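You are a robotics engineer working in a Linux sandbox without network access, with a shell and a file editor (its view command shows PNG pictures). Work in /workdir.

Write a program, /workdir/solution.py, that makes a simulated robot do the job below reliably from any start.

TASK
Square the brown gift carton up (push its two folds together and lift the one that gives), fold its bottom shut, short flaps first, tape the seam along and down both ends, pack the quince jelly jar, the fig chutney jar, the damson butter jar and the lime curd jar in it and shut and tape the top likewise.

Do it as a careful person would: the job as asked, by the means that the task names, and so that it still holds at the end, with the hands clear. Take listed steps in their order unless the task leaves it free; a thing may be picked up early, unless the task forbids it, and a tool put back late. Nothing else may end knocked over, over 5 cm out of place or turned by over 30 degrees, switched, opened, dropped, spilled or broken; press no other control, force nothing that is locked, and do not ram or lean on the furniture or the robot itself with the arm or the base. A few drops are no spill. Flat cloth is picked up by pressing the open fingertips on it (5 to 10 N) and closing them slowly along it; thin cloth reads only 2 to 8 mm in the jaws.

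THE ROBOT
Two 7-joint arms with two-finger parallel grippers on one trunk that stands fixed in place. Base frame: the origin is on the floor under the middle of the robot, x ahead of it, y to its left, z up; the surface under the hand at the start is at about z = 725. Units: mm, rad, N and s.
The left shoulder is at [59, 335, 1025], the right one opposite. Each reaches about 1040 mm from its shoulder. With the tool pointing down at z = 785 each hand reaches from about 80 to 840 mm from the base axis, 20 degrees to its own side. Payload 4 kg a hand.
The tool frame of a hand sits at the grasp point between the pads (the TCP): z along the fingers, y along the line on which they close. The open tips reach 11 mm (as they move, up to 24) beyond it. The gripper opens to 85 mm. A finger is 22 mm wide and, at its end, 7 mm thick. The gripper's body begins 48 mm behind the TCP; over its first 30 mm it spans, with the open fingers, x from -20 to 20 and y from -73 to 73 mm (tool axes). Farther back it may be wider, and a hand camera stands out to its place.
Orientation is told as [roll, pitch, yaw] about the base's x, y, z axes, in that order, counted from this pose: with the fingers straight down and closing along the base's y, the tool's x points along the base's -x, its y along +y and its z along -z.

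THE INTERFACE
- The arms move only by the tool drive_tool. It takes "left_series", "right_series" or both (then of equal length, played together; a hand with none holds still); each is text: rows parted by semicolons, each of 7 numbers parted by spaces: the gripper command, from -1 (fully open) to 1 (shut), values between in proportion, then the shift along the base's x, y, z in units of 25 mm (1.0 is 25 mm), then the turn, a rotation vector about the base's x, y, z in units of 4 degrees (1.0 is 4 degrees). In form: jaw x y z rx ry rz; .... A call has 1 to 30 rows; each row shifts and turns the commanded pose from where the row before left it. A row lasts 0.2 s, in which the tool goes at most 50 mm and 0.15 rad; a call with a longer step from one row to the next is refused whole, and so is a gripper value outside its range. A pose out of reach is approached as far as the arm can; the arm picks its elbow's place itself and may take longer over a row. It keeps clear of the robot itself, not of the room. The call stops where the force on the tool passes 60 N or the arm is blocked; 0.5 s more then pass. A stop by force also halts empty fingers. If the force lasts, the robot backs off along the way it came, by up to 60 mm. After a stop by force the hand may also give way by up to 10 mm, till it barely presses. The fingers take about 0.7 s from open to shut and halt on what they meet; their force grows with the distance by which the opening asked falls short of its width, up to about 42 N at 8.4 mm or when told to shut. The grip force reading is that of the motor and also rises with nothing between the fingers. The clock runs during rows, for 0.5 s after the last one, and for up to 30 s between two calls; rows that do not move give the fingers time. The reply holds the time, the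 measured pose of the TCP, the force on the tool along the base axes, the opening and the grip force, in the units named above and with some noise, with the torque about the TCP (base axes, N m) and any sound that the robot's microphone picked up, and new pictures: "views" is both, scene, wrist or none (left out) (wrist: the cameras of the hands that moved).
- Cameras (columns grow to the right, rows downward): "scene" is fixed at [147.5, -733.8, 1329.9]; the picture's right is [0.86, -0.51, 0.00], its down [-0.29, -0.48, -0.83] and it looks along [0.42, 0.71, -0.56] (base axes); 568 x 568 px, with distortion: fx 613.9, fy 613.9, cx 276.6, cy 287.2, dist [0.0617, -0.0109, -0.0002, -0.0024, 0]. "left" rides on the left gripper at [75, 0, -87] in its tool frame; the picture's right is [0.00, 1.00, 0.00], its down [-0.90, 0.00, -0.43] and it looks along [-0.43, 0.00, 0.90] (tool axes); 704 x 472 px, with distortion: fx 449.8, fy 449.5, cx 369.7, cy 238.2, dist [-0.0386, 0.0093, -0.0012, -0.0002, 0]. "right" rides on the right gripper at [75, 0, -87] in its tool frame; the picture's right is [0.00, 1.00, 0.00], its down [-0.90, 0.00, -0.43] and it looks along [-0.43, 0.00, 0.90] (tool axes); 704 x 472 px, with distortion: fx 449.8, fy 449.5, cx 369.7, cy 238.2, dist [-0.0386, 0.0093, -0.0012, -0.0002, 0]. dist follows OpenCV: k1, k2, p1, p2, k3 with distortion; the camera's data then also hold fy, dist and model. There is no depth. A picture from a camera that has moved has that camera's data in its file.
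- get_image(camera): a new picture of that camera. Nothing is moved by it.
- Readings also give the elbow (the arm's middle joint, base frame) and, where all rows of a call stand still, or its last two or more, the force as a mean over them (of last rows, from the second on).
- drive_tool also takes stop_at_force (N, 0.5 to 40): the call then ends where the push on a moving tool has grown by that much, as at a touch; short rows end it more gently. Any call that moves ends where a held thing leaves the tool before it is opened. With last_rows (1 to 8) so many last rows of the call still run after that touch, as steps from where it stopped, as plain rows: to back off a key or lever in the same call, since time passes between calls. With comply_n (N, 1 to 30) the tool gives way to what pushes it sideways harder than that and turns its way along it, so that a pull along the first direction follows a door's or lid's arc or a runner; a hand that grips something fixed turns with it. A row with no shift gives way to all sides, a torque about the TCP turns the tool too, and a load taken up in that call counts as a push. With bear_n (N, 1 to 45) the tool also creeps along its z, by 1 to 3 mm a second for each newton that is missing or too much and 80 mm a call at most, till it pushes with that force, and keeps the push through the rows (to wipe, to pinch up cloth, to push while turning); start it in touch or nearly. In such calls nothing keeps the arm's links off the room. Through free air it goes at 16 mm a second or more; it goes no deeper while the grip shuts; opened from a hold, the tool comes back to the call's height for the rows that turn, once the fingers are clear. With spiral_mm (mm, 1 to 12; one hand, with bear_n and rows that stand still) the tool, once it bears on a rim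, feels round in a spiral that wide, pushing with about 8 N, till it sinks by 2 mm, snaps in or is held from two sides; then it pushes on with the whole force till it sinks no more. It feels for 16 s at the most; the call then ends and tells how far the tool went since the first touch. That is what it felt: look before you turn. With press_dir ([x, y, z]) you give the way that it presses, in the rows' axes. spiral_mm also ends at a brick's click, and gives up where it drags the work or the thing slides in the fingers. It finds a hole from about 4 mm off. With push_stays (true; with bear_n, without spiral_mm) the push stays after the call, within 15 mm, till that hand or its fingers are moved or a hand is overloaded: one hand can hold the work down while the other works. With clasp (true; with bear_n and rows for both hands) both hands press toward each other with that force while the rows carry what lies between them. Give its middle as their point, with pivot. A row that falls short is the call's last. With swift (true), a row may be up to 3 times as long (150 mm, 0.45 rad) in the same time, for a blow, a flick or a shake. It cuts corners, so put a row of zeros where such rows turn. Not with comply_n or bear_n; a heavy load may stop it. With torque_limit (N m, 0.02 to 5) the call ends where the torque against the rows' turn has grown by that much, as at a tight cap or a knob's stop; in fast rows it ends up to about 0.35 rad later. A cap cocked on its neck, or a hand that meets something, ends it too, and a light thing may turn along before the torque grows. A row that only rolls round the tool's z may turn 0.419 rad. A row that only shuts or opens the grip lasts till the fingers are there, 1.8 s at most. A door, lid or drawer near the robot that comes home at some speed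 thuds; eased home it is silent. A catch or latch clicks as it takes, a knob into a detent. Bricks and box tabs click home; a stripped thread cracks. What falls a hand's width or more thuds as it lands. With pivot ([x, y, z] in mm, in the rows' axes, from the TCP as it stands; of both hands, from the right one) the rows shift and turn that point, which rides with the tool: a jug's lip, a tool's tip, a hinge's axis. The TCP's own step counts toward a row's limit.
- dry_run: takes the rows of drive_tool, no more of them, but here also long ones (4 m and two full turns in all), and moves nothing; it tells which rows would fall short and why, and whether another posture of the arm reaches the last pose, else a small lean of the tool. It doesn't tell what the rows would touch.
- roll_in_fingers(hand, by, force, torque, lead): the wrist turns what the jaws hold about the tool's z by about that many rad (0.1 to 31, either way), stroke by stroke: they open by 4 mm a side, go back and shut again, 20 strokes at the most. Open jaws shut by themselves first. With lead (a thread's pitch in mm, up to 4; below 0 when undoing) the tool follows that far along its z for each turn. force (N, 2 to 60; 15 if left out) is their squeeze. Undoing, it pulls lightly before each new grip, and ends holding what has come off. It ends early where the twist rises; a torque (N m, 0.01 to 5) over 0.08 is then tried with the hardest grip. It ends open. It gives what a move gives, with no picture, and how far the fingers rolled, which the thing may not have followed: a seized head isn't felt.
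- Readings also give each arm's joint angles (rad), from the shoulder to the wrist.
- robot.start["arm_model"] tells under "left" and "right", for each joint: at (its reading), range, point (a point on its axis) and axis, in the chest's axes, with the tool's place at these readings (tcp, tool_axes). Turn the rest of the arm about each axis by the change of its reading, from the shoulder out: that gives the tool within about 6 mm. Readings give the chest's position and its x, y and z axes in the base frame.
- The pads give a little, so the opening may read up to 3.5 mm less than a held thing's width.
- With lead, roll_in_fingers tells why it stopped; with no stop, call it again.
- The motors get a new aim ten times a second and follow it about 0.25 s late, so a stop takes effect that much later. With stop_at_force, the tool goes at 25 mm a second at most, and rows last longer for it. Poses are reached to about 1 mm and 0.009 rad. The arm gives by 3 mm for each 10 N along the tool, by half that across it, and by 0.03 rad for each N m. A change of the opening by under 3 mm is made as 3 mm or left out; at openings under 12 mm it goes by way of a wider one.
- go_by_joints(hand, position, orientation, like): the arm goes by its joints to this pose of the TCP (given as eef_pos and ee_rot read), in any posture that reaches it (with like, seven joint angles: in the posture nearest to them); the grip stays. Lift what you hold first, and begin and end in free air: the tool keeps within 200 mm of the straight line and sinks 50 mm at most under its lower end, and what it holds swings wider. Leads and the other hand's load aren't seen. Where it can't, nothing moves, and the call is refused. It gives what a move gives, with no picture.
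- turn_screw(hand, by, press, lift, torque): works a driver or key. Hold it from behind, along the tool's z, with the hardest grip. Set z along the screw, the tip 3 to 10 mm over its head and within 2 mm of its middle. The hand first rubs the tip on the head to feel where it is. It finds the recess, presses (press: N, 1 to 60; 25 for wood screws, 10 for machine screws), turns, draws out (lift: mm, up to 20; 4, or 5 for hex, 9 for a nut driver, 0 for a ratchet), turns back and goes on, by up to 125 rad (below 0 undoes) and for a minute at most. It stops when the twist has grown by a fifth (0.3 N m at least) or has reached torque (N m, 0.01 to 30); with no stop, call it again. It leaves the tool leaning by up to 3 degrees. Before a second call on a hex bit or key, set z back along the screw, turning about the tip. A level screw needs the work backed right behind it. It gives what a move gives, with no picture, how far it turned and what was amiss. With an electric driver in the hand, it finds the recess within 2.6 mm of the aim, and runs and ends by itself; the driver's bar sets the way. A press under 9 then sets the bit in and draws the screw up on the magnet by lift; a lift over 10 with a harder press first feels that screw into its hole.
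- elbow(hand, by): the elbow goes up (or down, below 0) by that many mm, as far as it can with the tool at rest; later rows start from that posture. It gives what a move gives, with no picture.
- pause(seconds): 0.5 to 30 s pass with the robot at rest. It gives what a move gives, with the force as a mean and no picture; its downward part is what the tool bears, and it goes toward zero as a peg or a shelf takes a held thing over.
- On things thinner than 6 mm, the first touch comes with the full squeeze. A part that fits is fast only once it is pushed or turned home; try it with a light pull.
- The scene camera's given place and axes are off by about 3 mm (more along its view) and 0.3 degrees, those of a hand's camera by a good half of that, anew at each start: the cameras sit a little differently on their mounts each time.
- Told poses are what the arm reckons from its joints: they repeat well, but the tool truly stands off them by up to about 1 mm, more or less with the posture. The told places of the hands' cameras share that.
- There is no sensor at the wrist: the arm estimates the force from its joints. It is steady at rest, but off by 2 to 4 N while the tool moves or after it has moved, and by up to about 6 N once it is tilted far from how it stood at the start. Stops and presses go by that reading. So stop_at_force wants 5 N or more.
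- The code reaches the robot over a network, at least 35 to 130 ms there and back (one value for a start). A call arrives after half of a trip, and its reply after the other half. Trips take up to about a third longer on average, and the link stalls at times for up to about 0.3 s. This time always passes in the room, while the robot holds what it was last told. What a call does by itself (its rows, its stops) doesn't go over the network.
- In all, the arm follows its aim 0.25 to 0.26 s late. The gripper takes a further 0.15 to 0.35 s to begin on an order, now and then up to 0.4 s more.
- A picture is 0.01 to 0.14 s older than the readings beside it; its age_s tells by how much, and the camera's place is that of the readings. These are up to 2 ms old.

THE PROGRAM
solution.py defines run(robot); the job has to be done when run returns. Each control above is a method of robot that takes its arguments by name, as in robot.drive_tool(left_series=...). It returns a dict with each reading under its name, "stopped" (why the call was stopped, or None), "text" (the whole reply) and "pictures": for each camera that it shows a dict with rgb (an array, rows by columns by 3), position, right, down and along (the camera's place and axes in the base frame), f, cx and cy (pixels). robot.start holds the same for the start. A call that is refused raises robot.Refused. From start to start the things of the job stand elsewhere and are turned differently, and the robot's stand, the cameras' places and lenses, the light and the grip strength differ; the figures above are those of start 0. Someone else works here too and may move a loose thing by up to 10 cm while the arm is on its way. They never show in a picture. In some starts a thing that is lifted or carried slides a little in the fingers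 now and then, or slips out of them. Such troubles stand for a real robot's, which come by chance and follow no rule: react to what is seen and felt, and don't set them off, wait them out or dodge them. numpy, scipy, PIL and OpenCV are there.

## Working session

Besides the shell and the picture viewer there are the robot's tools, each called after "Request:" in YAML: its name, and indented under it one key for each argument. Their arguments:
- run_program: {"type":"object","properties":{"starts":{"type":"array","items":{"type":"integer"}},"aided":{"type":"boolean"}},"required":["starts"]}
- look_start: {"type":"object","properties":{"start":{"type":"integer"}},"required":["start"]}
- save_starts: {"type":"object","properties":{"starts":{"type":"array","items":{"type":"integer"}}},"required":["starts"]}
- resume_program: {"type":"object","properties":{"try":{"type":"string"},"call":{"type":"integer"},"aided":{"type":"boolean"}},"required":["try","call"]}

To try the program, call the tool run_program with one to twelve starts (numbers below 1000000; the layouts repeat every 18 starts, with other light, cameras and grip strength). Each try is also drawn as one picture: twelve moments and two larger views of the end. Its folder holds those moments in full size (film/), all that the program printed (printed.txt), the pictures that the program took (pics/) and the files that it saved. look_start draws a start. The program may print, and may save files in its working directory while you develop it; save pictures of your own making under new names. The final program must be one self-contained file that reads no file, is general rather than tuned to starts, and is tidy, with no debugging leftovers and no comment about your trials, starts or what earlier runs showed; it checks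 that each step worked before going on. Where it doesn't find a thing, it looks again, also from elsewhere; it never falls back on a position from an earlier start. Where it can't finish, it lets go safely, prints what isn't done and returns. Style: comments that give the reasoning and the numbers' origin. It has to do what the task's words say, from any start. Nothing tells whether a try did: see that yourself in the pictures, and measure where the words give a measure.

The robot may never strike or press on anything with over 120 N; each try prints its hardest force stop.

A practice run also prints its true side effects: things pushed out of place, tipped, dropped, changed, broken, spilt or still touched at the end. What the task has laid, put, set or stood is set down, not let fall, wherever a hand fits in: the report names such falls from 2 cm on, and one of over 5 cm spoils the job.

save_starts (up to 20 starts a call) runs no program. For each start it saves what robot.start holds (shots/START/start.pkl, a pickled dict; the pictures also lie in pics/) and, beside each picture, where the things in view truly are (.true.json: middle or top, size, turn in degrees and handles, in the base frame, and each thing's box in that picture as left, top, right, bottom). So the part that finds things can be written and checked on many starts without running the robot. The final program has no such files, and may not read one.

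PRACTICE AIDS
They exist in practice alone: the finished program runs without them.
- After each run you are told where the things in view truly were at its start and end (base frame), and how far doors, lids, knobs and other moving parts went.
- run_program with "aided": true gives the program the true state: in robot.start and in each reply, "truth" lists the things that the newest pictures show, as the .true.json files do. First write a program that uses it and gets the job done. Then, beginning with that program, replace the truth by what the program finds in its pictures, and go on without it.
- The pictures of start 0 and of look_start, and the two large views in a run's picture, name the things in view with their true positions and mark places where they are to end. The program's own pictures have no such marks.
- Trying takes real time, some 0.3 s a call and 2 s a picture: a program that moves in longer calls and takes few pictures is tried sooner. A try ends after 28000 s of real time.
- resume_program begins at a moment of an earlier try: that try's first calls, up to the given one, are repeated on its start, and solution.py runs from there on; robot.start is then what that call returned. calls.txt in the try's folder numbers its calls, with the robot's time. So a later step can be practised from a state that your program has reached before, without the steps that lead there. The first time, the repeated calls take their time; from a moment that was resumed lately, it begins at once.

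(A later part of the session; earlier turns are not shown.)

```bash
cd /workdir && cat src/b_things.py && cat src/f_run.py && cat src/dev_truth.py
```

```text
# ---------------------------------------------------------------- the things, as measured

TABLE = 725.0
# The carton. Its frame has x along the seam, away from the robot; sizes run from crease to
# crease in the middle of the board.
BOARD = 3.5
HALF_LENGTH, HALF_WIDTH, WALL, FLAP = 97.0, 72.0, 96.0, 71.0
CREASES = {"bottom": TABLE + 167, "top": TABLE + 98}  # height of the end that is being shut
# Lying flat it has x along its creases, toward the top flaps, and its short wall on the left.
FLAT_LONG, FLAT_SHORT, HALF_TUBE = 190.0, 140.0, 119.5
HALF_FLAT = (FLAT_LONG + FLAT_SHORT) / 2
# The jars, with the hue of each lid in degrees.
JARS = {"quince jelly": 55, "fig chutney": 280, "damson butter": 212, "lime curd": 110}
# The colour of what is in each: its hue, how far from that it may be, and its least chroma.
CONTENTS = {"quince jelly": (26, 12, 0.43), "fig chutney": (2, 17, 0.08),
            "damson butter": (322, 22, 0.06), "lime curd": (65, 12, 0.2)}
# Where each jar goes in the carton, and the hand's yaw: a diamond leaves the fingers room
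# beside every jar, and the hand's camera looks outward over the nearest wall.
PACKING = {"quince jelly": (0, -37, 270), "fig chutney": (0, 37, 90),
           "damson butter": (46, 0, 0), "lime curd": (-46, 0, 180)}
JAR_RADIUS, JAR_LENGTH, LID_HEIGHT = 25.0, 62.0, TABLE + 66  # the height when in the tray
TRAY_RIM = np.array([(x * a, y * b, 0) for x, y in ((1, 1), (-1, 1), (-1, -1), (1, -1))
                     for a, b in ((95, 88), (83, 100))[::x * y]], float)
# The tape gun lies on its side. Its frame has x from the handle to the head and z upward.
GUN_HEIGHT = TABLE + 29
HUB, HUB_RADIUS = vec(35, 10, 27), 35.0  # top of the red hub in the tape roll
HANDLE = (-153, -20, -28, -6)  # from and to in x, and in y
# Discs (x, y, radius) that cover its outline.
GUN_DISCS = ((35, 10, 52), (110, -15, 25), (141, -51, 18), (-35, -10, 25), (-90, -17, 15), (-142, -17, 15))
ROLLER = vec(141.3, -51, 0)
HEEL = ROLLER - 29 * UP  # the end of the roller that lies on the table
# The hand's pose in that frame: as near the head as the fingers fit, and slanted, since the
# pads then touch a longer piece of the handle and hold a third more torque.
Hold = namedtuple("Hold", "point axes")
HOLD = Hold(vec(-50, -18, 0), turn(EY, 20) @ yawed(180))


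def slid(along, across, sag):
    """The hold after the gun has slid in the fingers and its head has sagged by an angle."""
    return Hold(HOLD.point - (along, across, 0), turn(EY, -sag) @ HOLD.axes)

def run(robot):
    job = Job(robot)
    steps = [("find the tray and the tape gun", job.survey),
             ("square the carton up", job.square_up),
             ("stand it bottom up", job.stand_up),
             ("shut and tape the bottom", partial(job.shut, "bottom")),
             ("turn the carton over", job.turn_over),
             ("spread its top flaps", job.spread_flaps),
             *((f"pack the {name} jar", partial(job.pack, name)) for name in JARS),
             ("shut and tape the top", partial(job.shut, "top"))]
    for number, (name, step) in enumerate(steps):
        for _ in range(6):
            try:
                step()
                break
            except Trouble as trouble:
                print(f"{name}: {trouble}")
                job.let_go()
        else:
            print("Not done:", "; ".join(name for name, _ in steps[number:]))
            return
    with suppress(Trouble):
        job.rest(0, 0)
    print("The carton is packed, shut and taped.")

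# ================= dev: logging =================
import pickle,time,sys
P_='brown gift carton'; SEEN={}
_look=Arms.look
def look(self,hand,camera_at,yaw,tilt):
    v=_look(self,hand,camera_at,yaw,tilt); v['truth']={t['name']:t for t in self.reading.get('truth') or []}; return v
Arms.look=look
def t_flat(v):
    c=v['truth'].get(P_)
    if c: f=Frame(at_height(c['centre'],TABLE),wrap(c['yaw']+90)); return Frame(f.at(0,-70),f.yaw)
def t_tube(v):
    T=v['truth']; t=T[P_+' back bottom flap']; H=vec(*t['pivot']); yaw=wrap(heading(t['axis'])+90,180)
    f=Frame(H,yaw); f=Frame(f.at(WALL/2,0),yaw); f.corner=np.degrees(np.arcsin(min(1,(H[2]-726.75)/144))); return f
def t_box(v,end,*a,**k):
    T=v['truth']; K=[f'{P_} {n} {end} flap' for n in('left','right','front','back')]
    P=[vec(*T[k]['pivot']) for k in K if k in T]
    f,b=(T.get(k) for k in K[2:])
    C=(vec(*f['pivot'])+vec(*b['pivot']))/2; r=Frame(C,wrap(heading(f['axis']),180))
    if len(P)==4: r=Frame(at_height(np.mean(P,0),C[2]),wrap(heading(P[1]-P[0]),180))
    r.flaps=[T[k]['now'] if k in T else None for k in K]; return r
def t_gun(v):
    g=v['truth'].get('red tape gun')
    if g: return Frame(g['centre'],g['yaw'])
def t_jar(v,name):
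    j=v['truth'].get(name+' jar')
    if j: return Frame(at_height(j['centre'],LID_HEIGHT),0)
TRUE=dict(find_flat=t_flat,find_tube=t_tube,find_box=t_box,find_gun=t_gun,find_jar=t_jar,find_tray=None,find_tape=None,find_slide=None)
_n=[0]; _last=[None]
def fmt(f): return str(f if f is None else np.round(f,2)) if not isinstance(f,Frame) else f"{np.round(f.origin,1).tolist()} {f.yaw:.1f} "+(f'corner {f.corner:.0f}' if hasattr(f,'corner') else '')
def hook(name):
    real=globals()[name]
    def f(v,*a,**k):
        if _last[0] is not v['rgb']:
            _last[0]=v['rgb']; _n[0]+=1; d=dict(v); d['rgb']=cv2.imencode('.png',v['rgb'][:,:,::-1])[1]; P=lambda x:(x.origin,x.yaw) if isinstance(x,Frame) else x
            pickle.dump((name,[P(x) for x in a],{n:P(x) for n,x in k.items()},d),open(f'look_{_n[0]:02d}.pkl','wb'))
        try: t=TRUE[name](v,*a,**k)
        except (KeyError,TypeError): t=None
        n=len(LAST); r=real(v,*a,**k)
        log(f'#{_n[0]}',name,*[x for x in a if isinstance(x,(str,int))],fmt(r),*LAST[n:],f'ERR {np.round(r.origin-t.origin,1).tolist()} {wrap(r.yaw-t.yaw):.1f}' if t and r else 'true '+fmt(t) if t else ''); return r
    globals()[name]=f
def log(*a): print(*a,file=LOG,flush=True)
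class Counted:
    def __init__(s,r,k): s.r=r; s.k=k; s.start=r.start; s.Refused=r.Refused; s.step=None
    def __getattr__(s,name):
        def call(**kw):
            fr=sys._getframe(1); where=''; top=''
            while fr:
                if isinstance(fr.f_locals.get('self'),Job): where=where or f'{fr.f_code.co_name}:{fr.f_lineno}'; top=(fr.f_code.co_name,fr.f_locals.get('end') or fr.f_locals.get('name'))
                fr=fr.f_back
            if top!=s.step: s.step=top; log('==',top,s.k)
            o=getattr(s.r,name)(**kw); s.k+=1
            i=lambda v:','.join(f'{x:.0f}' for x in v)
            extra=[l[:150] for l in o['text'].split('\n') if l and not l.startswith(('clock','left_','right_','chest','left joints allow','right joints allow','pictures','truth','taken','left joint','right joint'))]
            hs=[h for h in HANDS if h+'_series' in kw or kw.get('hand')==h]
            if 'clock' in o: log(f"[{s.k}] {o['clock']:.0f} {where} "+' '.join(f"{h[0].upper()}{'*' if h in hs else ''}({i(o[h+'_eef_pos'])}) F{i(o[h+'_force'])} w{o[h+'_grip_width']:.1f}" for h in HANDS),f"Ty{o['right_wrist_torque'][1]}",*extra); print(s.k,where,*[i(np.degrees(o[h+'_joint angles'])) for h in HANDS],file=JL,flush=True)
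            return o
        return call
def dev(robot,first=0):
    global LOG,JL
    LOG=open('log.txt','w'); JL=open('joints.txt','w')
    for n in TRUE: hook(n)
    return Counted(robot,first)
final_run=run
def run(robot): final_run(dev(robot))
```

```bash
cd /workdir && sed -n 1,360p src/e_steps.py
```

```text
# ---------------------------------------------------------------- the steps


def on_flap(box, outward, along, angle, axes):
    """Waypoint of shut fingers that fold a flap inward by angle, touching its outer face.

    The flap's crease lies toward outward from the box's middle. The fingers start near the
    flap's end and work toward its middle as it goes down, where it no longer slips off them.
    """
    crease = outward * (HALF_LENGTH if outward[0] else HALF_WIDTH) + along
    up_flap = UP * cos(angle) - outward * sin(angle)
    face = UP * sin(angle) + outward * cos(angle)
    stand_off = BOARD / 2 + 11 * abs(axes[:, 0] @ face)  # an edge of the fingertips touches first
    point = crease + up_flap * (61 - 18 * sin(max(angle, 0))) + face * stand_off
    return box.waypoint(point, axes, tip(0), SHUT)


def shifted(waypoint, by):
    return (waypoint[0] + by, *waypoint[1:])


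def holding_gun(part, at, axes, hold=HOLD):
    """The waypoint that brings a part of the gun to a point, with the gun turned to these axes."""
    return at + axes @ (hold.point - part), axes @ hold.axes


def rolled_up(gun, share, hold=HOLD):
    """The gun on its way from its side (share 0) to nearly upright (1), its heel on the table.

    Lifted flat, its head would twist it out of the pads; upright, they bear it squarely.
    The heel slides to where the handle rises clear of the carton and the wrist has room.
    """
    heel = gun.at(*HEEL)
    heel += share * (np.clip(heel, (540, -660, 0), (680, -490, np.inf)) - heel)
    axes = (turn(UP, gun.yaw + (-35 - gun.yaw) * share) @ turn(EY, 25 * share ** 2)
            @ turn(EX, 75 * share))
    return holding_gun(HEEL, heel + UP * 12 * np.hypot(*axes[2, :2]), axes, hold)


def gun_route(gun):
    """From the heel's last touch to beside the station, within the reach of the wrist."""
    return [(rolled_up(gun, 1)[0] + 130 * UP, turn(UP, -30) @ turn(EY, 45) @ turn(EX, 90) @ HOLD.axes),
            (vec(500, -420, 1050), turn(EY, 65) @ turn(EX, 90) @ HOLD.axes)]


CLASP_DEPTH = 60  # below the box's upper end


def clasp(side, place, roll, slope, squeeze=4.5):
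    """Waypoint of a hand whose fingers slope down at a long wall, one edge of their tips on it."""
    edge = 1 if slope >= 0 else -1
    spin = turn(EY, roll)
    point = vec(0, side * (73.3 - 0.85 * abs(sin(slope)) - squeeze), 11 * edge)
    return place.waypoint(spin @ point, spin @ leaning(side, 90 - slope, 90 * side), tip(edge, 50), 50)


def between(a, b, share):
    return Frame(a.origin + (b.origin - a.origin) * share, a.yaw + wrap(b.yaw - a.yaw) * share)


def astride(box, angle, opening=50):
    """Waypoint of the left hand with the left long flap between its jaws. The outer finger
    folds the flap, so that in the end one finger stands on each long flap."""
    radius = 60 - 13 * sin(max(angle, 0))
    point = (-58, HALF_WIDTH - radius * sin(angle) + BOARD / 2 * cos(angle) - 25,
             radius * cos(angle) + BOARD / 2 * sin(angle))
    return box.waypoint(point, turn(EY, -10) @ DOWN, tip(1, 50), opening)


class Job:
    """The steps. Each looks first at how things stand, so it can be tried again."""

    def __init__(self, robot):
        self.arms = Arms(robot)
        self.eyes = Eyes(self.arms)
        self.gun = self.tray = self.carton = None  # where each was last seen
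        self.flat_place = self.station = None
        self.gun_place = None  # where the gun belongs, while it is away from there
        self.hold, self.no_slide = HOLD, None
        self.stages = [UPRIGHT]  # how the flaps of the carton's upper end may stand
        self.pushed = self.lifted = self.turned = False  # what has been begun with the carton
        self.put_down = None  # frees a hand of what it carries, should a step go wrong

    def rest(self, left, right):
        self.arms.rest("right", right)
        self.arms.rest("left", left)

    def let_go(self):
        """After trouble: set down what is carried, and lift both hands clear."""
        put_down, self.put_down = self.put_down, None
        if put_down:
            with suppress(Trouble):
                put_down()
        for hand in HANDS:
            with suppress(Trouble):
                self.arms.grip(hand, min(OPEN, self.arms.width(hand) + 15))
                if self.arms.aim[hand][0][2] < 1000:
                    self.arms.withdraw(hand, 50)
                    self.arms.go(hand, (at_height(self.arms.aim[hand][0], 1040), None))

    def survey(self):
        """Find the tray and the gun, and choose the working places between them."""
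        self.rest(90, -270)
        self.tray = self.eyes.tray(vec(500, 110, 0))
        self.gun = self.eyes.calibrate(vec(480, -520, 0))
        # Within this patch both arms reach the folds.
        places = [Frame((x, y, TABLE), 0) for x in range(490, 551, 5) for y in range(-310, -79, 3)]
        self.flat_place = max(places, key=lambda place: min(self.room_for_flat(place), 20)
                              - 0.05 * flat_distance(place.origin, (500, -215))).origin
        # The hands need some 45 mm beside each long wall.
        beside_gun, beside_tray = self.gun.at(*HUB)[1] + 52 + 125, self.tray.outline[:, 1].min() - 115
        y = min(max(-200, beside_gun), beside_tray)
        # Any nearer, and the right elbow cannot bend enough to take the gun down the near wall.
        self.station = vec(478 + 0.5 * (y + 200), y, TABLE)
        self.carton = Frame(self.flat_place, 0)

    def room_for_flat(self, flat):
        """The least gap between the things around and the flat carton with a hand at each fold."""
        tall = [(*jar[:2], JAR_RADIUS) for jar in self.tray.jars.values()]
        tall += [(*self.gun.at(x, y)[:2], radius) for x, y, radius in GUN_DISCS]
        every = tall + [(x, y, 0) for x, y in self.tray.outline]

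        def gap(discs, half_size):
            discs = np.array(discs)
            beyond = np.abs((discs[:, :2] - flat.origin[:2]) @ flat.axes[:2, :2]) - half_size
            return np.min(np.linalg.norm(np.maximum(beyond, 0), axis=1)
                          + np.minimum(beyond.max(axis=1), 0) - discs[:, 2])

        # The carton itself, the fingertips, and the fingers' wider links above them.
        return min(gap(every, (HALF_TUBE, HALF_FLAT)), gap(every, (10, HALF_FLAT + 31)),
                   gap(tall, (47, HALF_FLAT + 44)))

    # ---- squaring up

    def square_up(self):
        if self.pushed:
            with suppress(Trouble):  # the try before may have opened it after all
                return self.look_at_tube(detours=())
        self.line_up()
        self.push_folds()
        self.look_at_tube()

    def look_at_tube(self, detours=DETOURS):
        self.rest(90, -90)
        self.carton = self.eyes.tube(self.carton.origin, detours)
        return self.carton

    def line_up(self):
        """Slide the flat carton to where each hand has one of its folds on its own side."""
        for _ in range(7):
            self.rest(90, -90)
            flat = self.carton = self.eyes.flat(self.carton.origin)
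            miss = flat_distance(self.flat_place, flat.origin)
            if abs(flat.yaw) < 6 and (miss < 5 or miss < 20 and self.room_for_flat(flat) > 5):
                return
            self.slide(flat)
        raise Trouble("the flat carton does not slide into place")

    def slide(self, flat):
        """Two fingertips pressed on the carton drag it: they grip it better than the table does."""
        arms = self.arms
        swing = np.clip(-flat.yaw, -48, 48)
        start = Frame(flat.origin, -swing / 2)
        across = flat.axes.T @ start.axes[:, 1]
        spread = 1 / max(abs(across[0]) / (HALF_TUBE - 22), abs(across[1]) / (HALF_FLAT - 25))

        def finger(side, place, height):
            return place.waypoint((0, side * spread, height), leaning(side, 15, 90 * side), tip(-1), SHUT)

        arms.both(finger, [(start, 200), (start, 30)])
        arms.both(finger, [(start, 14)], step=5, rest=2)
        for hand in HANDS:
            if arms.press(hand, 7, depth=14, unloaded=arms.force(hand)[2]) < 4:
                raise Trouble("the fingers do not feel the flat carton")
        depth = {SIDE[hand]: arms.aim[hand][0][2] - finger(SIDE[hand], start, 0)[0][2] for hand in HANDS}
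        # Lying far askew, it first goes to the middle, so that its corners swing clear.
        askew = abs(flat.yaw) > 35
        goal = vec(455, *self.flat_place[1:]) if abs(flat.yaw) > 48 else self.flat_place
        stages = [(Frame(flat.origin + (goal - flat.origin) * min(1, t * (2 if askew else 1)),
                         start.yaw + swing * (max(0, 2 * t - 1) if askew else t)),)
                  for t in np.linspace(0, 1, 9)[1:]]
        arms.both(lambda side, place: finger(side, place, depth[side]), stages, step=10, swing=0.06)
        arms.both(finger, [(*stages[-1], 200)])
        self.carton = Frame(goal, flat.yaw + swing)

    def push_folds(self):
        """Push the two folds together, lift the one that gives, and bend the creases well over."""
        arms, flat = self.arms, self.carton
        height = {1: 0.0, -1: 0.0}

        def at_fold(side, inward, lift):
            point = (0, side * (HALF_FLAT - inward), height[side] + lift[side < 0])
            return flat.waypoint(point, leaning(side, 6, 90 * side), tip(1), SHUT)

        def above_table(hand, edge):
            p, axes = arms.pose(hand)
            return (p + axes @ tip(edge))[2] - TABLE

        # The folds are 7 mm thick, so each hand feels for the table to get its height right.
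        arms.both(at_fold, [(-7, (200, 200)), (-7, (30, 30))])
        arms.both(at_fold, [(-7, (12, 12))], step=6)
        arms.both(at_fold, [(-7, (0.5, 0.5))], step=3, rest=2)
        table = {SIDE[hand]: above_table(hand, -1) for hand in HANDS}
        if max(table.values()) > 3:
            raise Trouble("a finger came down on something beside the fold")
        # The left fold is met at its middle, the right one a little higher, so the left gives.
        wanted = {1: table[1] + 3.5, -1: table[-1] + 5.4}
        height.update(wanted)
        for _ in range(3):
            arms.both(at_fold, [(-3, (0, 0))], rest=1)
            errors = {SIDE[hand]: wanted[SIDE[hand]] - above_table(hand, 1) for hand in HANDS}
            if max(map(abs, errors.values())) < 0.4:
                break
            for side in errors:
                height[side] += 0.7 * errors[side]
        arms.both(at_fold, [(6, (0, 0))], step=2, rest=2)
        height.update(wanted)
        flat_span, self.pushed = arms.span(), True
        # The arms give about 1 mm a newton, and the fold gives at 15 to 30 N. It then opens by
        # the 20 degrees that these heights allow, which brings the hands 7 mm nearer.
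        lifting = [(6, (20, 0)), (12, (20, 0)), (16, (32, 8))]
        arms.both(at_fold, lifting, step=2, rest=2)
        for inward in (20, 24, 28, 32):
            arms.both(at_fold, [(inward, (44, 16))], step=3, rest=2)
            if arms.span() < flat_span - 5:
                break

        def opened(side, corner, rise, left_lean, right_lean, squeeze):
            """The lower crease stays on the table, the short wall beside it rises by rise, and
            the corners at the fingers are open by corner."""
            wall, slope = (FLAT_LONG, corner - rise) if side > 0 else (FLAT_SHORT, rise)
            lean = left_lean if side > 0 else right_lean
            point = (0, HALF_FLAT - FLAT_LONG + side * (wall * cos(slope) - squeeze),
                     max(4 + wall * sin(slope), table[side] + 1.5 + 22 * sin(lean)))
            return flat.waypoint(point, leaning(side, lean, 90 * side), tip(1), SHUT)

        stages = np.array([(40, 21, 12, 12, 9), (60, 33, 18, 18, 2), (90, 53, 25, 25, -2),
                           (110, 66, 35, 35, -2), (125, 78, 40, 40, -2), (100, 75, 32, 32, -2),
                           (80, 72, 28, 22, -2), (60, 58, 25, 15, -2), (45, 45, 25, 15, -8)], float)
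        arms.both(opened, stages[:1], step=8, rest=1)
        if arms.span() > flat_span - 8:
            arms.both(at_fold, [*lifting[::-1], (6, (0, 0)), (-7, (0, 0))], step=5)
            raise Trouble("neither fold gives")
        for before, stage in zip(stages, stages[1:]):
            # While its spring holds it between the fingers, it is eased to where the left elbow
            # will have room for taking its flap.
            if stage[0] >= 100:
                flat = self.carton = Frame(flat.origin - EY * np.clip(flat.origin[1] + 140, 0, 20), flat.yaw)
            arms.both(opened, np.linspace(before, stage, 5)[1:], step=8, rest=1)
        arms.move(**{hand: [(arms.aim[hand][0] + flat.axes @ vec(0, SIDE[hand] * out, up), None)
                            for out, up in ((22, 25), (40, 220))] for hand in HANDS})

    def stand_up(self):
        """Take the lying tube by a bottom flap, bend it square, and stand it bottom up."""
        arms = self.arms
        if self.lifted:
            with suppress(Trouble):  # it may have come to stand after all
                return self.look_at_box("bottom", detours=())
        tube = self.look_at_tube()
        arms.rest("right", -90)
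        # The level hand comes from the left front: straight from the front is the robot's trunk.
        axes = turn(UP, -45) @ turn(EY, -90) @ turn(UP, 90) @ DOWN
        pinch = vec(-WALL / 2 - 45, -10, 0)
        take = tube.waypoint(pinch, axes, opening=60)
        back = tube.axes @ vec(-60, 0, 0)
        # Between level and upright the hand swings 35 degrees to the left. The straight way leads
        # through the stretched wrist, from which it may come out wound up to its stop.
        halfway = turn(UP, 35) @ turn(EY, 45) @ axes
        arms.go("left", (vec(470, -120, 1040), halfway, 60), shifted(take, back + 140 * UP), shifted(take, back))
        if arms.go("left", take, stop_at_force=15) or not 2 < arms.grip("left", SHUT) < 6:
            raise Trouble("the left hand missed the flap")

        def upright(crease, yaw):
            """The pinched flap straight up, the middle of its crease at this point."""
            return Frame(crease, yaw).waypoint(turn(EY, 90) @ (pinch + WALL / 2 * EX), turn(EY, 90) @ axes)

        def set_down():
            down = upright(at_height(self.station, CREASES["bottom"]) + HALF_WIDTH * EY, 90)
            arms.go("left", shifted(down, 75 * UP), shifted(down, 25 * UP), carrying=["left"])
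            arms.go("left", shifted(down, -1 * UP), step=4, stop_at_force=12)
            arms.grip("left", 40)
            arms.shift("left", -60 * down[1][:, 2] + 30 * UP)
            self.carton = Frame(self.station, 0)

        def let_wall_go():
            arms.grip("right", 40)
            arms.withdraw("right", 80)
            arms.go("right", (REST["right"] + vec(0, -50, 20), yawed(-90)))

        # It hangs clear of the jars and the gun, with its far wall in the left hand.
        crease = vec(530, -230, CREASES["bottom"] + 75)
        self.lifted = True
        arms.go("left", (at_height(take[0], 1000), None), (vec(470, -210, 1060), halfway),
                upright(crease + 30 * UP, 35), upright(crease, 0), carrying=["left"])

        def near_wall(corner):
            point = crease + vec(-FLAT_SHORT * sin(corner) - BOARD, FLAT_SHORT * cos(corner) - 60, 45)
            return point, leaning(-1, 30, -90)

        self.put_down = lambda: (let_wall_go(), set_down())
        # Hanging, it takes the angle that its creases have kept: some 60 degrees.
        for corner in max(tube.corner, 60) - 4 + vec(0, 14, -14):
            point, slant = near_wall(corner)
            arms.go("right", (point - 80 * slant[:, 2], slant, 55))
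            if not arms.go("right", (point, slant), stop_at_force=10) and 2 < arms.grip("right", SHUT) < 6:
                break
            arms.grip("right", 55)
            arms.withdraw("right", 80)
        else:
            raise Trouble("the right hand missed the flap")
        # The creases spring back by some 50 degrees, so they are bent that far beyond square.
        arms.go("right", *map(near_wall, np.linspace(corner, 137, 9)[1:]), step=15, carrying=HANDS)
        arms.wait(3)
        arms.go("right", *map(near_wall, np.linspace(137, 92, 6)[1:]), step=15, carrying=HANDS)
        let_wall_go()
        self.put_down = None
        set_down()
        self.look_at_box("bottom")

    def look_at_box(self, end, left=0, detours=DETOURS):
        self.rest(left, -90)
        self.carton = self.eyes.box(self.carton.origin, end, self.stages, detours)
        return self.carton

    def box_at_station(self, end, left=0):
        """Look at the standing carton. Only near the station do the hands reach all round it,
        so from anywhere else they slide it back there."""
        for _ in range(3):
            box = self.look_at_box(end, left=left)
            if flat_distance(box.origin, self.station) < 30 and abs(box.yaw) < 10:
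                return box
            self.rest(90, -90)
            start = self.clasp_box()
            goal = Frame(at_height(self.station, start.origin[2]), 0)
            self.arms.both(clasp, [(between(start, goal, t), 0, 45) for t in np.linspace(0, 1, 6)], step=8)
            self.arms.both(clasp, [(goal, 0, 45, -60), (Frame(goal.at(0, 0, 220), 0), 0, 45, -80)])
            self.carton = goal
        raise Trouble("the carton does not slide to its station")

    # ---- shutting an end

    def shut(self, end):
        self.tidy_gun()
        box = self.box_at_station(end)
        if box.stage not in (AJAR, CLOSED):
            self.stages = STAGES
            self.fold(end)
        elif self.eyes.is_taped(box):
            return
        else:
            self.arms.rest("right", -180)
            self.arms.go("left", shifted(astride(box, 85), 120 * UP), shifted(astride(box, 85), 50 * UP), rest=1)
            unloaded = self.arms.force("left")[2]
            self.arms.go("left", astride(box, 85), step=5, rest=1)
            self.hold_seam(unloaded)
        self.stages = [AJAR, CLOSED]
        self.carton = self.eyes.held_box(box, end)
        self.take_gun()
        self.roll_tape()
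```

```bash
cd /workdir && sed -n 361,710p src/e_steps.py
```

```text
        self.put_gun_back()
        self.arms.rest("left", 90)
        self.tidy_gun()
        if not self.eyes.is_taped(self.look_at_box(end, left=90)):
            raise Trouble("the tape does not run all the way")

    def hold_seam(self, unloaded):
        """The flaps' springs take up to 9 N; the rest keeps the box from sliding under the gun."""
        if self.arms.press("left", 13, depth=21, unloaded=unloaded) < 8:
            raise Trouble("the left hand does not feel the long flaps")

    def fold(self, end):
        """Fold the short flaps, then the long ones. The left hand ends holding the seam shut."""
        arms, box = self.arms, self.carton
        arms.rest("right", -180)

        def short_flap(side, angle, lift=0):
            axes = turn(EY, -10 * side) @ yawed(90 * side - 90)
            return shifted(on_flap(box, -side * EX, 0, angle, axes), lift * UP)

        # Held 15 degrees past flat for a while, they stay more than half shut.
        arms.both(short_flap, [(-22, 80), (-22, -3)])
        arms.both(short_flap, [(angle, -3) for angle in range(0, 106, 15)], step=12)
        arms.wait(6)
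        arms.both(short_flap, [(80,), (60,), (40, 10)], step=15)

        # The left hand's open fingers keep both down while the right long flap comes over.
        left_start, right_start = (min(int(angle), -7) - 18 for angle in box.flaps[1::2])  # outside of them
        slant = leaning(-1, 28, 90)
        right_flap = [on_flap(box, -EY, 35 * EX, angle, slant) for angle in (*range(right_start, 85, 12), 91)]
        outside = box.axes @ vec(0, -20, 0)
        arms.go("right", (box.at(60, -20, 125), box.axes @ leaning(-1, 15, 180)),
                (box.at(60, -170, 150), None), shifted(right_flap[0], outside + 80 * UP),
                shifted(right_flap[0], outside))
        keep = [box.waypoint((0, 32, height), leaning(1, 15, 270), tip(1, OPEN), OPEN) for height in (116, 56, -12)]
        arms.go("left", (box.at(-60, 20, 125), box.axes @ leaning(1, 15, 0)),
                (box.at(-30, 70, 140), box.axes @ leaning(1, 15, 90), OPEN),
                (None, box.axes @ leaning(1, 15, 180)), *keep[:2])
        arms.go("left", keep[2], step=10)
        unloaded = arms.force("right")[2]
        arms.go("right", *right_flap, step=8, rest=1)
        # Folding the last flap takes some 5 N sideways, which only this press holds the box against.
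        if arms.press("right", 19, depth=16, unloaded=unloaded) < 12:
            raise Trouble("the right hand does not feel its long flap")

        arms.withdraw("left", 110)
        over = shifted(astride(box, left_start, 76), box.axes @ vec(0, 10, 0))
        arms.go("left", (box.at(-60, 160, 130), box.axes @ yawed(180), 76), (None, box.axes @ yawed(90)),
                (None, over[1]), shifted(over, 70 * UP), over, rest=1)
        unloaded = arms.force("left")[2]
        arms.go("left", *(astride(box, angle) for angle in (*range(left_start + 14, 80, 14), 85)), step=12, rest=1)
        self.hold_seam(unloaded)
        arms.withdraw("right", 110)
        arms.go("right", (box.at(110, -150, 190), None), (None, yawed(-180)))

    # ---- the tape gun

    def look_at_gun(self):
        self.arms.rest("right", -180)
        self.gun = self.eyes.gun(self.gun.origin)
        return self.gun

    def grip_gun(self, hold):
        """Shut the right hand on the handle of the gun just seen."""
        arms, take = self.arms, self.gun.waypoint(*hold, opening=50)
        # The wrist turns the way that keeps it within its range of yaws.
        yaw = wrap(heading(-take[1][:, 0]) + 135) - 135
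        arms.go("right", (at_height(take[0], 1000), yawed((yaw - 180) / 2)), (None, take[1], 50), shifted(take, 60 * UP))
        if arms.go("right", take, stop_at_force=15) or not 19 < arms.grip("right", SHUT) < 26:
            raise Trouble("the right hand missed the gun's handle")

    def leave_gun(self):
        self.arms.grip("right", 50)
        self.arms.shift("right", 200 * UP)

    def tidy_gun(self):
        """A gun that has slipped out of the hand is slid back to its place, right side up."""
        place = self.gun_place
        # Between carton, leaflet and table's edge there is room here for its 310 mm to turn round.
        # At this yaw the wrist that turns it up is neither too near the shoulder nor too far.
        clearing = Frame((490, self.station[1] - 260, GUN_HEIGHT), 27)
        for _ in range(7 if place else 0):
            gun = self.look_at_gun()
            goal = clearing if gun.overturned else place
            if flat_distance(gun.origin, goal.origin) > 20 or abs(wrap(gun.yaw - goal.yaw)) > 10:
                self.slide_gun(clearing, goal)
            elif gun.overturned:
                self.turn_gun_up()
            else:
                self.gun_place = None
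                return
        if place:
            raise Trouble("the gun does not get back to its place")

    def slide_gun(self, clearing, goal):
        """Out from behind the carton, away from the leaflet, round in the clearing, and on."""
        gun = self.gun
        swing = np.clip(wrap(goal.yaw - gun.yaw), -90, 90)
        # Either way round, the jaws fit the handle: take the one that leaves the wrist most room.
        hold = Hold(vec(-70, 17 if gun.overturned else -17, 0), yawed(180 * (-45 < wrap(gun.yaw + swing / 2) < 135)))
        self.grip_gun(hold)
        x, y = gun.origin[0], min(gun.origin[1], clearing.origin[1])
        route = [gun, Frame((x, y, GUN_HEIGHT), gun.yaw), Frame((clearing.origin[0], y, GUN_HEIGHT), gun.yaw),
                 Frame(clearing.origin, gun.yaw), Frame(clearing.origin, gun.yaw + swing)]
        route += [goal] * int(abs(swing) < 90)
        self.arms.go("right", *(between(a, b, t).waypoint(*hold) for a, b in zip(route, route[1:])
                                for t in (0.25, 0.5, 0.75, 1)), step=12, swing=0.08)
        self.leave_gun()
        self.gun = route[-1]

    def turn_gun_up(self):
        """Roll the overturned gun over the rim of its tape, till it is a third past the balance.

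        Let go, it then settles on its right side. The handle is raised and the hand is slanted
        toward its end, so that the wrist stays above the table.
        """
        arms, gun = self.arms, self.gun
        hold, middle = Hold(vec(-80, 17, -4), turn(EY, -35) @ yawed(180)), HUB * (1, -1, 0)

        def rolled(share):
            axes = gun.axes @ turn(EY, 26 * share) @ turn(EX, 126 * share)
            height = TABLE + 52 * np.hypot(*axes[:2, 2]) + 27 * abs(axes[2, 2])
            return holding_gun(middle, at_height(gun.at(*middle), height), axes, hold)

        self.grip_gun(hold)
        arms.go("right", *map(rolled, np.linspace(0, 1, 13)[1:]), swing=0.08)
        arms.grip("right", OPEN)
        arms.shift("right", gun.axes @ vec(-40, -90, 0), step=10)
        arms.shift("right", 150 * UP)
        arms.go("right", (at_height(gun.origin, 1040), yawed(-180)))

    def take_gun(self):
        """Take the gun by its handle, roll it upright, and lift it."""
        gun = self.gun = self.gun_place = self.eyes.gun(self.look_at_gun().origin, height=980)
        self.grip_gun(HOLD)
        # The gun still lies flat, so whatever this first picture shows is the camera's own error.
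        self.hold, self.no_slide = HOLD, self.eyes.slide()
        self.put_down = self.put_gun_back
        self.arms.go("right", *(rolled_up(gun, share) for share in np.linspace(0, 1, 11)[1:]),
                     *gun_route(gun), swing=0.08, carrying=["right"])

    def check_hold(self):
        slide = self.eyes.slide() - self.no_slide
        if abs(slide[0]) > 25 or abs(slide[2]) > 12:
            raise Trouble("the gun has slid too far in the fingers")
        self.hold = slid(*slide)

    def put_gun_back(self):
        arms, gun = self.arms, self.gun_place
        self.put_down = None
        if arms.width("right") < 15:  # it has fallen out
            return
        route = gun_route(gun)
        if arms.aim["right"][0][1] > route[-1][0][1] + 20:  # at the carton: lift off it first
            arms.go("right", (at_height(arms.aim["right"][0], self.carton.origin[2] + 242), None), carrying=["right"])
            arms.withdraw("left", 100)
            arms.go("right", (vec(450, -400, 1130), route[-1][1]), swing=0.1, carrying=["right"])
        hold = self.hold._replace(axes=HOLD.axes)  # the table takes the sag out again
        arms.go("right", *route[::-1], swing=0.1, carrying=["right"])
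        # A heel that meets the table early tells how far the gun has slid out of the hand.
        down = rolled_up(gun, 1, hold)
        arms.go("right", shifted(down, 60 * UP), swing=0.1, rest=2, carrying=["right"])
        arms.press("right", 5, depth=50, unloaded=arms.force("right")[2], step=5)
        early = arms.aim["right"][0][2] - down[0][2]
        if early > 12:
            hold = hold._replace(point=hold.point - EX * min(early / sin(25), 85))
            arms.go("right", shifted(rolled_up(gun, 1, hold), 20 * UP), carrying=["right"])
        arms.go("right", *(rolled_up(gun, share, hold) for share in np.linspace(1, 0, 11)), step=12, swing=0.08)
        self.leave_gun()

    def roll_tape(self):
        """Up the far wall, along the seam, down the near wall, and cut."""
        arms = self.arms
        top = Frame(self.carton.at(0, 0, BOARD / 2), self.carton.yaw)

        def roller(x, z, pitch):
            return holding_gun(ROLLER, top.at(x, 0, z), top.axes @ turn(EY, pitch) @ turn(EX, 90), self.hold)

        def roll(*stages, step=5):
            arms.go("right", *(roller(*stage) for stage in stages), step=step, rest=1, carrying=["right"])

        self.check_hold()
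        start = roller(130, 60, 100)
        arms.go("right", shifted(start, -100 * EY), start, carrying=["right"])
        self.check_hold()
        arms.go("right", roller(130, -43, 104), roller(122, -43, 104), step=20, rest=2, carrying=["right"])
        # The tape takes from about 3 N on, which is 0.6 N m at the end of the gun.
        unloaded, weight, firm, sink = arms.torque("right")[1], arms.force("right")[2], 0, 0
        for x in range(113, 91, -3):
            roll((x, -43, 104))
            firm += unloaded - arms.torque("right")[1] > 0.6
            if unloaded - arms.torque("right")[1] > 0.95 or firm == 3:
                break
        for z in (-30, -18, -6):
            roll((x, z, 104), step=4)
        roll((104, -3, 102), (109, 2, 102), (108, 9, 102), (101, 14, 100), (93, 14, 95), (91, 10, 90), step=4)

        def along_seam(*stages):
            """The roller sinks or rises, within a few mm, so as to bear with 6 to 14 N."""
            nonlocal sink
            for x, z, pitch in stages:
                roll((x, z - sink, pitch), step=6)
                while arms.force("right")[2] - weight < 6 and sink < 7:
                    sink += 1.2
                    roll((x, z - sink, pitch))
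                sink -= 1.2 * (arms.force("right")[2] - weight > 14)

        along_seam(*((x, 9, 90) for x in (91, 70, 48, 25)))

        # The tape now holds the seam, and the left hand makes way by moving to the box's edge.
        aside = top.waypoint((-65, 50, 1), leaning(1, 40, 0), vec(0, 7, 24), SHUT)
        arms.go("left", (arms.aim["left"][0] + 60 * UP, None), shifted(aside, vec(0, 20, 56)), aside, rest=1)
        arms.press("left", 12, depth=18, unloaded=arms.force("left")[2])

        along_seam((0, 8.5, 75), (-25, 7, 60), (-50, 5.5, 50), (-75, 5.5, 35), (-90, 5, 20))
        # Pressed against the corner the level gun would wedge, so it goes round it through the air.
        roll((-97, 7, 20), (-104, 12, 20), (-113, 8, 20), (-116, -2, 20), (-116, -10, 20), step=4)

        def push():
            """The roller is 0.1 m below the hand, so the torque tells of the push as the force does."""
            return (arms.torque("right")[1] / 0.1 - arms.force("right")[0]) / 2

        x, unloaded = -113, push()
        for z in (-10, -25, -38):
            roll((x, z, 20))
            while push() - unloaded < 6 and x < -96:
                x += 1.5
                roll((x, z, 20))
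        # Tipped forward, the gun sets its blade on the tape.
        arms.sounds.clear()
        roll((-125, -38, 20), (-125, -35, 40), (-120, -28, 55), (-120, -28, 70), step=8)
        for x in np.arange(x - 15, x, 3):
            if "snap" in arms.sounds:
                break
            roll((x, -28, 70), step=3)
        roll((-135, -25, 70), step=15)

    # ---- turning over and packing

    def clasp_box(self):
        """Take the long walls between both hands' fingertips, near the box's centre of weight."""
        arms, box = self.arms, self.carton
        held = Frame(box.at(0, 0, -CLASP_DEPTH), box.yaw)
        arms.both(clasp, [(Frame(held.at(0, 0, 200), box.yaw), 0, 45, -80), (held, 0, 45, -60), (held, 0, 45, -8)],
                  rest=1)
        unloaded = arms.force("left")[1] - arms.force("right")[1]
        arms.both(clasp, [(held, 0, 45)], step=4, rest=1)
        if arms.force("left")[1] - arms.force("right")[1] - unloaded < 8:
            raise Trouble("the hands do not feel the box between them")
        return held

    def turn_over(self):
        """Roll the box end over end between both hands."""
        arms = self.arms
        if self.turned:
            with suppress(Trouble):  # it may have come to stand on its bottom after all
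                return self.look_at_box("top", detours=())
        self.stages = [CLOSED]
        box = self.look_at_box("bottom", left=90)
        self.rest(90, -90)
        start = self.clasp_box()
        self.turned, self.stages = True, [UPRIGHT]
        lifted, aloft = Frame(start.at(0, 0, 70), box.yaw), Frame((480, -150, 950), 0)
        over, down = (Frame(self.station + (CLASP_DEPTH + 1 + lift) * UP, 0) for lift in (72, 0))
        shares = np.linspace(0, 1, 8)[1:]
        arms.both(clasp, [(lifted, 0, 45)] + [(between(lifted, aloft, t), 0, 45 * (1 - t)) for t in shares], step=15)
        arms.both(clasp, [(aloft, roll, 0) for roll in range(10, 181, 10)], swing=0.1)
        arms.both(clasp, [(between(aloft, over, t), 180, -55 * t) for t in shares], step=15)
        arms.both(clasp, [(down, 180, -55)], step=8)
        arms.both(clasp, [(down, 180, -55, -20), (Frame(down.at(0, 0, 220), 0), 180, -55, -35)])
        self.carton = down
        self.look_at_box("top", left=90)

    def spread_flaps(self):
        """Bend the long top flaps outward, so that a hand fits in."""
        arms = self.arms
        box = self.box_at_station("top", left=270)
        arms.rest("right", -270)

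        def inside(side, angle, radius, lift=0):
            point = (0, side * (HALF_WIDTH + radius * sin(angle) - BOARD / 2 * cos(angle)),
                     radius * cos(angle) + BOARD / 2 * sin(angle) + lift)
            return box.waypoint(point, leaning(side, 30, 270 * side), tip(1, 50), 50)

        # Held at 68 degrees for a while, they spring back to about half of that.
        self.stages = [UPRIGHT, SPREAD]
        arms.both(inside, [(-20, 58, 90), (-20, 58)])
        arms.both(inside, [(angle, 55) for angle in (0, 20, 35, 50, 68)], step=10)
        arms.wait(4)
        arms.both(inside, [(45, 56), (20, 58), (0, 60, 10), (0, 60, 120)], step=15)
        if max(self.look_at_box("top", left=270).flaps[1::2]) > -22:
            raise Trouble("the long flaps do not stay spread")

    def is_packed(self, name):
        """True if the jar stands in the carton, as the last view of the carton shows it."""
        jar = find_jar(self.eyes.view, name)
        return bool(jar) and np.all(np.abs((jar.origin - self.carton.origin) @ self.carton.axes)[:2]
                                    < (HALF_LENGTH - 20, HALF_WIDTH - 20))

    def pack(self, name):
        arms = self.arms
        x, y, yaw = PACKING[name]
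        box = self.box_at_station("top", left=yaw)
        if self.is_packed(name):
            return
        arms.rest("right", -90)
        near = self.tray.jars.get(name, self.tray.origin)
        # Beside the carton's spread flap the hand only fits with its flat side toward it.
        take_yaw = yaw if near[1] - box.origin[1] > 235 else 270
        arms.rest("left", take_yaw)
        jar = self.eyes.jar(name, near, take_yaw)
        # The hand leans toward its camera, away from the flap behind it.
        turning = [turn(UP, angle) @ turn(EY, -8) @ DOWN for angle in np.linspace(take_yaw, yaw + box.yaw, 4)]
        take, axes = at_height(jar.origin, LID_HEIGHT - 13), turning[-1]
        arms.go("left", (take + 50 * UP, turning[0], 72))
        if arms.go("left", (take, None), stop_at_force=12) or not 46 < arms.grip("left", 45) < 53:
            raise Trouble(f"the left hand missed the {name} jar")

        def put_back():
            if arms.width("left") > 46:
                arms.go("left", (at_height(arms.aim["left"][0], 990), None), (at_height(take, 990), None))
                self.set_jar_down(take)

        self.put_down = put_back
        place = at_height(box.at(x, y), take[2] + BOARD)
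        over = (at_height(box.origin, 990), turn(EX, -15) @ axes)
        arms.go("left", *((at_height(take, 990), turned) for turned in turning), over,
                (at_height((box.origin + place) / 2, 900), axes), carrying=["left"])
        self.set_jar_down(place)
        arms.go("left", over)
        self.look_at_box("top", left=yaw)
        if not self.is_packed(name):
            raise Trouble(f"the {name} jar does not stand in the carton")

    def set_jar_down(self, place):
        """Feeling for the last 25 mm, in case the jar has slid down in the fingers."""
        arms = self.arms
        arms.go("left", (place + 70 * UP, None), (place + 25 * UP, None), rest=2, carrying=["left"])
        arms.press("left", 6, depth=33, unloaded=arms.force("left")[2], step=3)
        self.put_down = None
        arms.grip("left", 62)
        arms.go("left", (place + 60 * UP, None))
```

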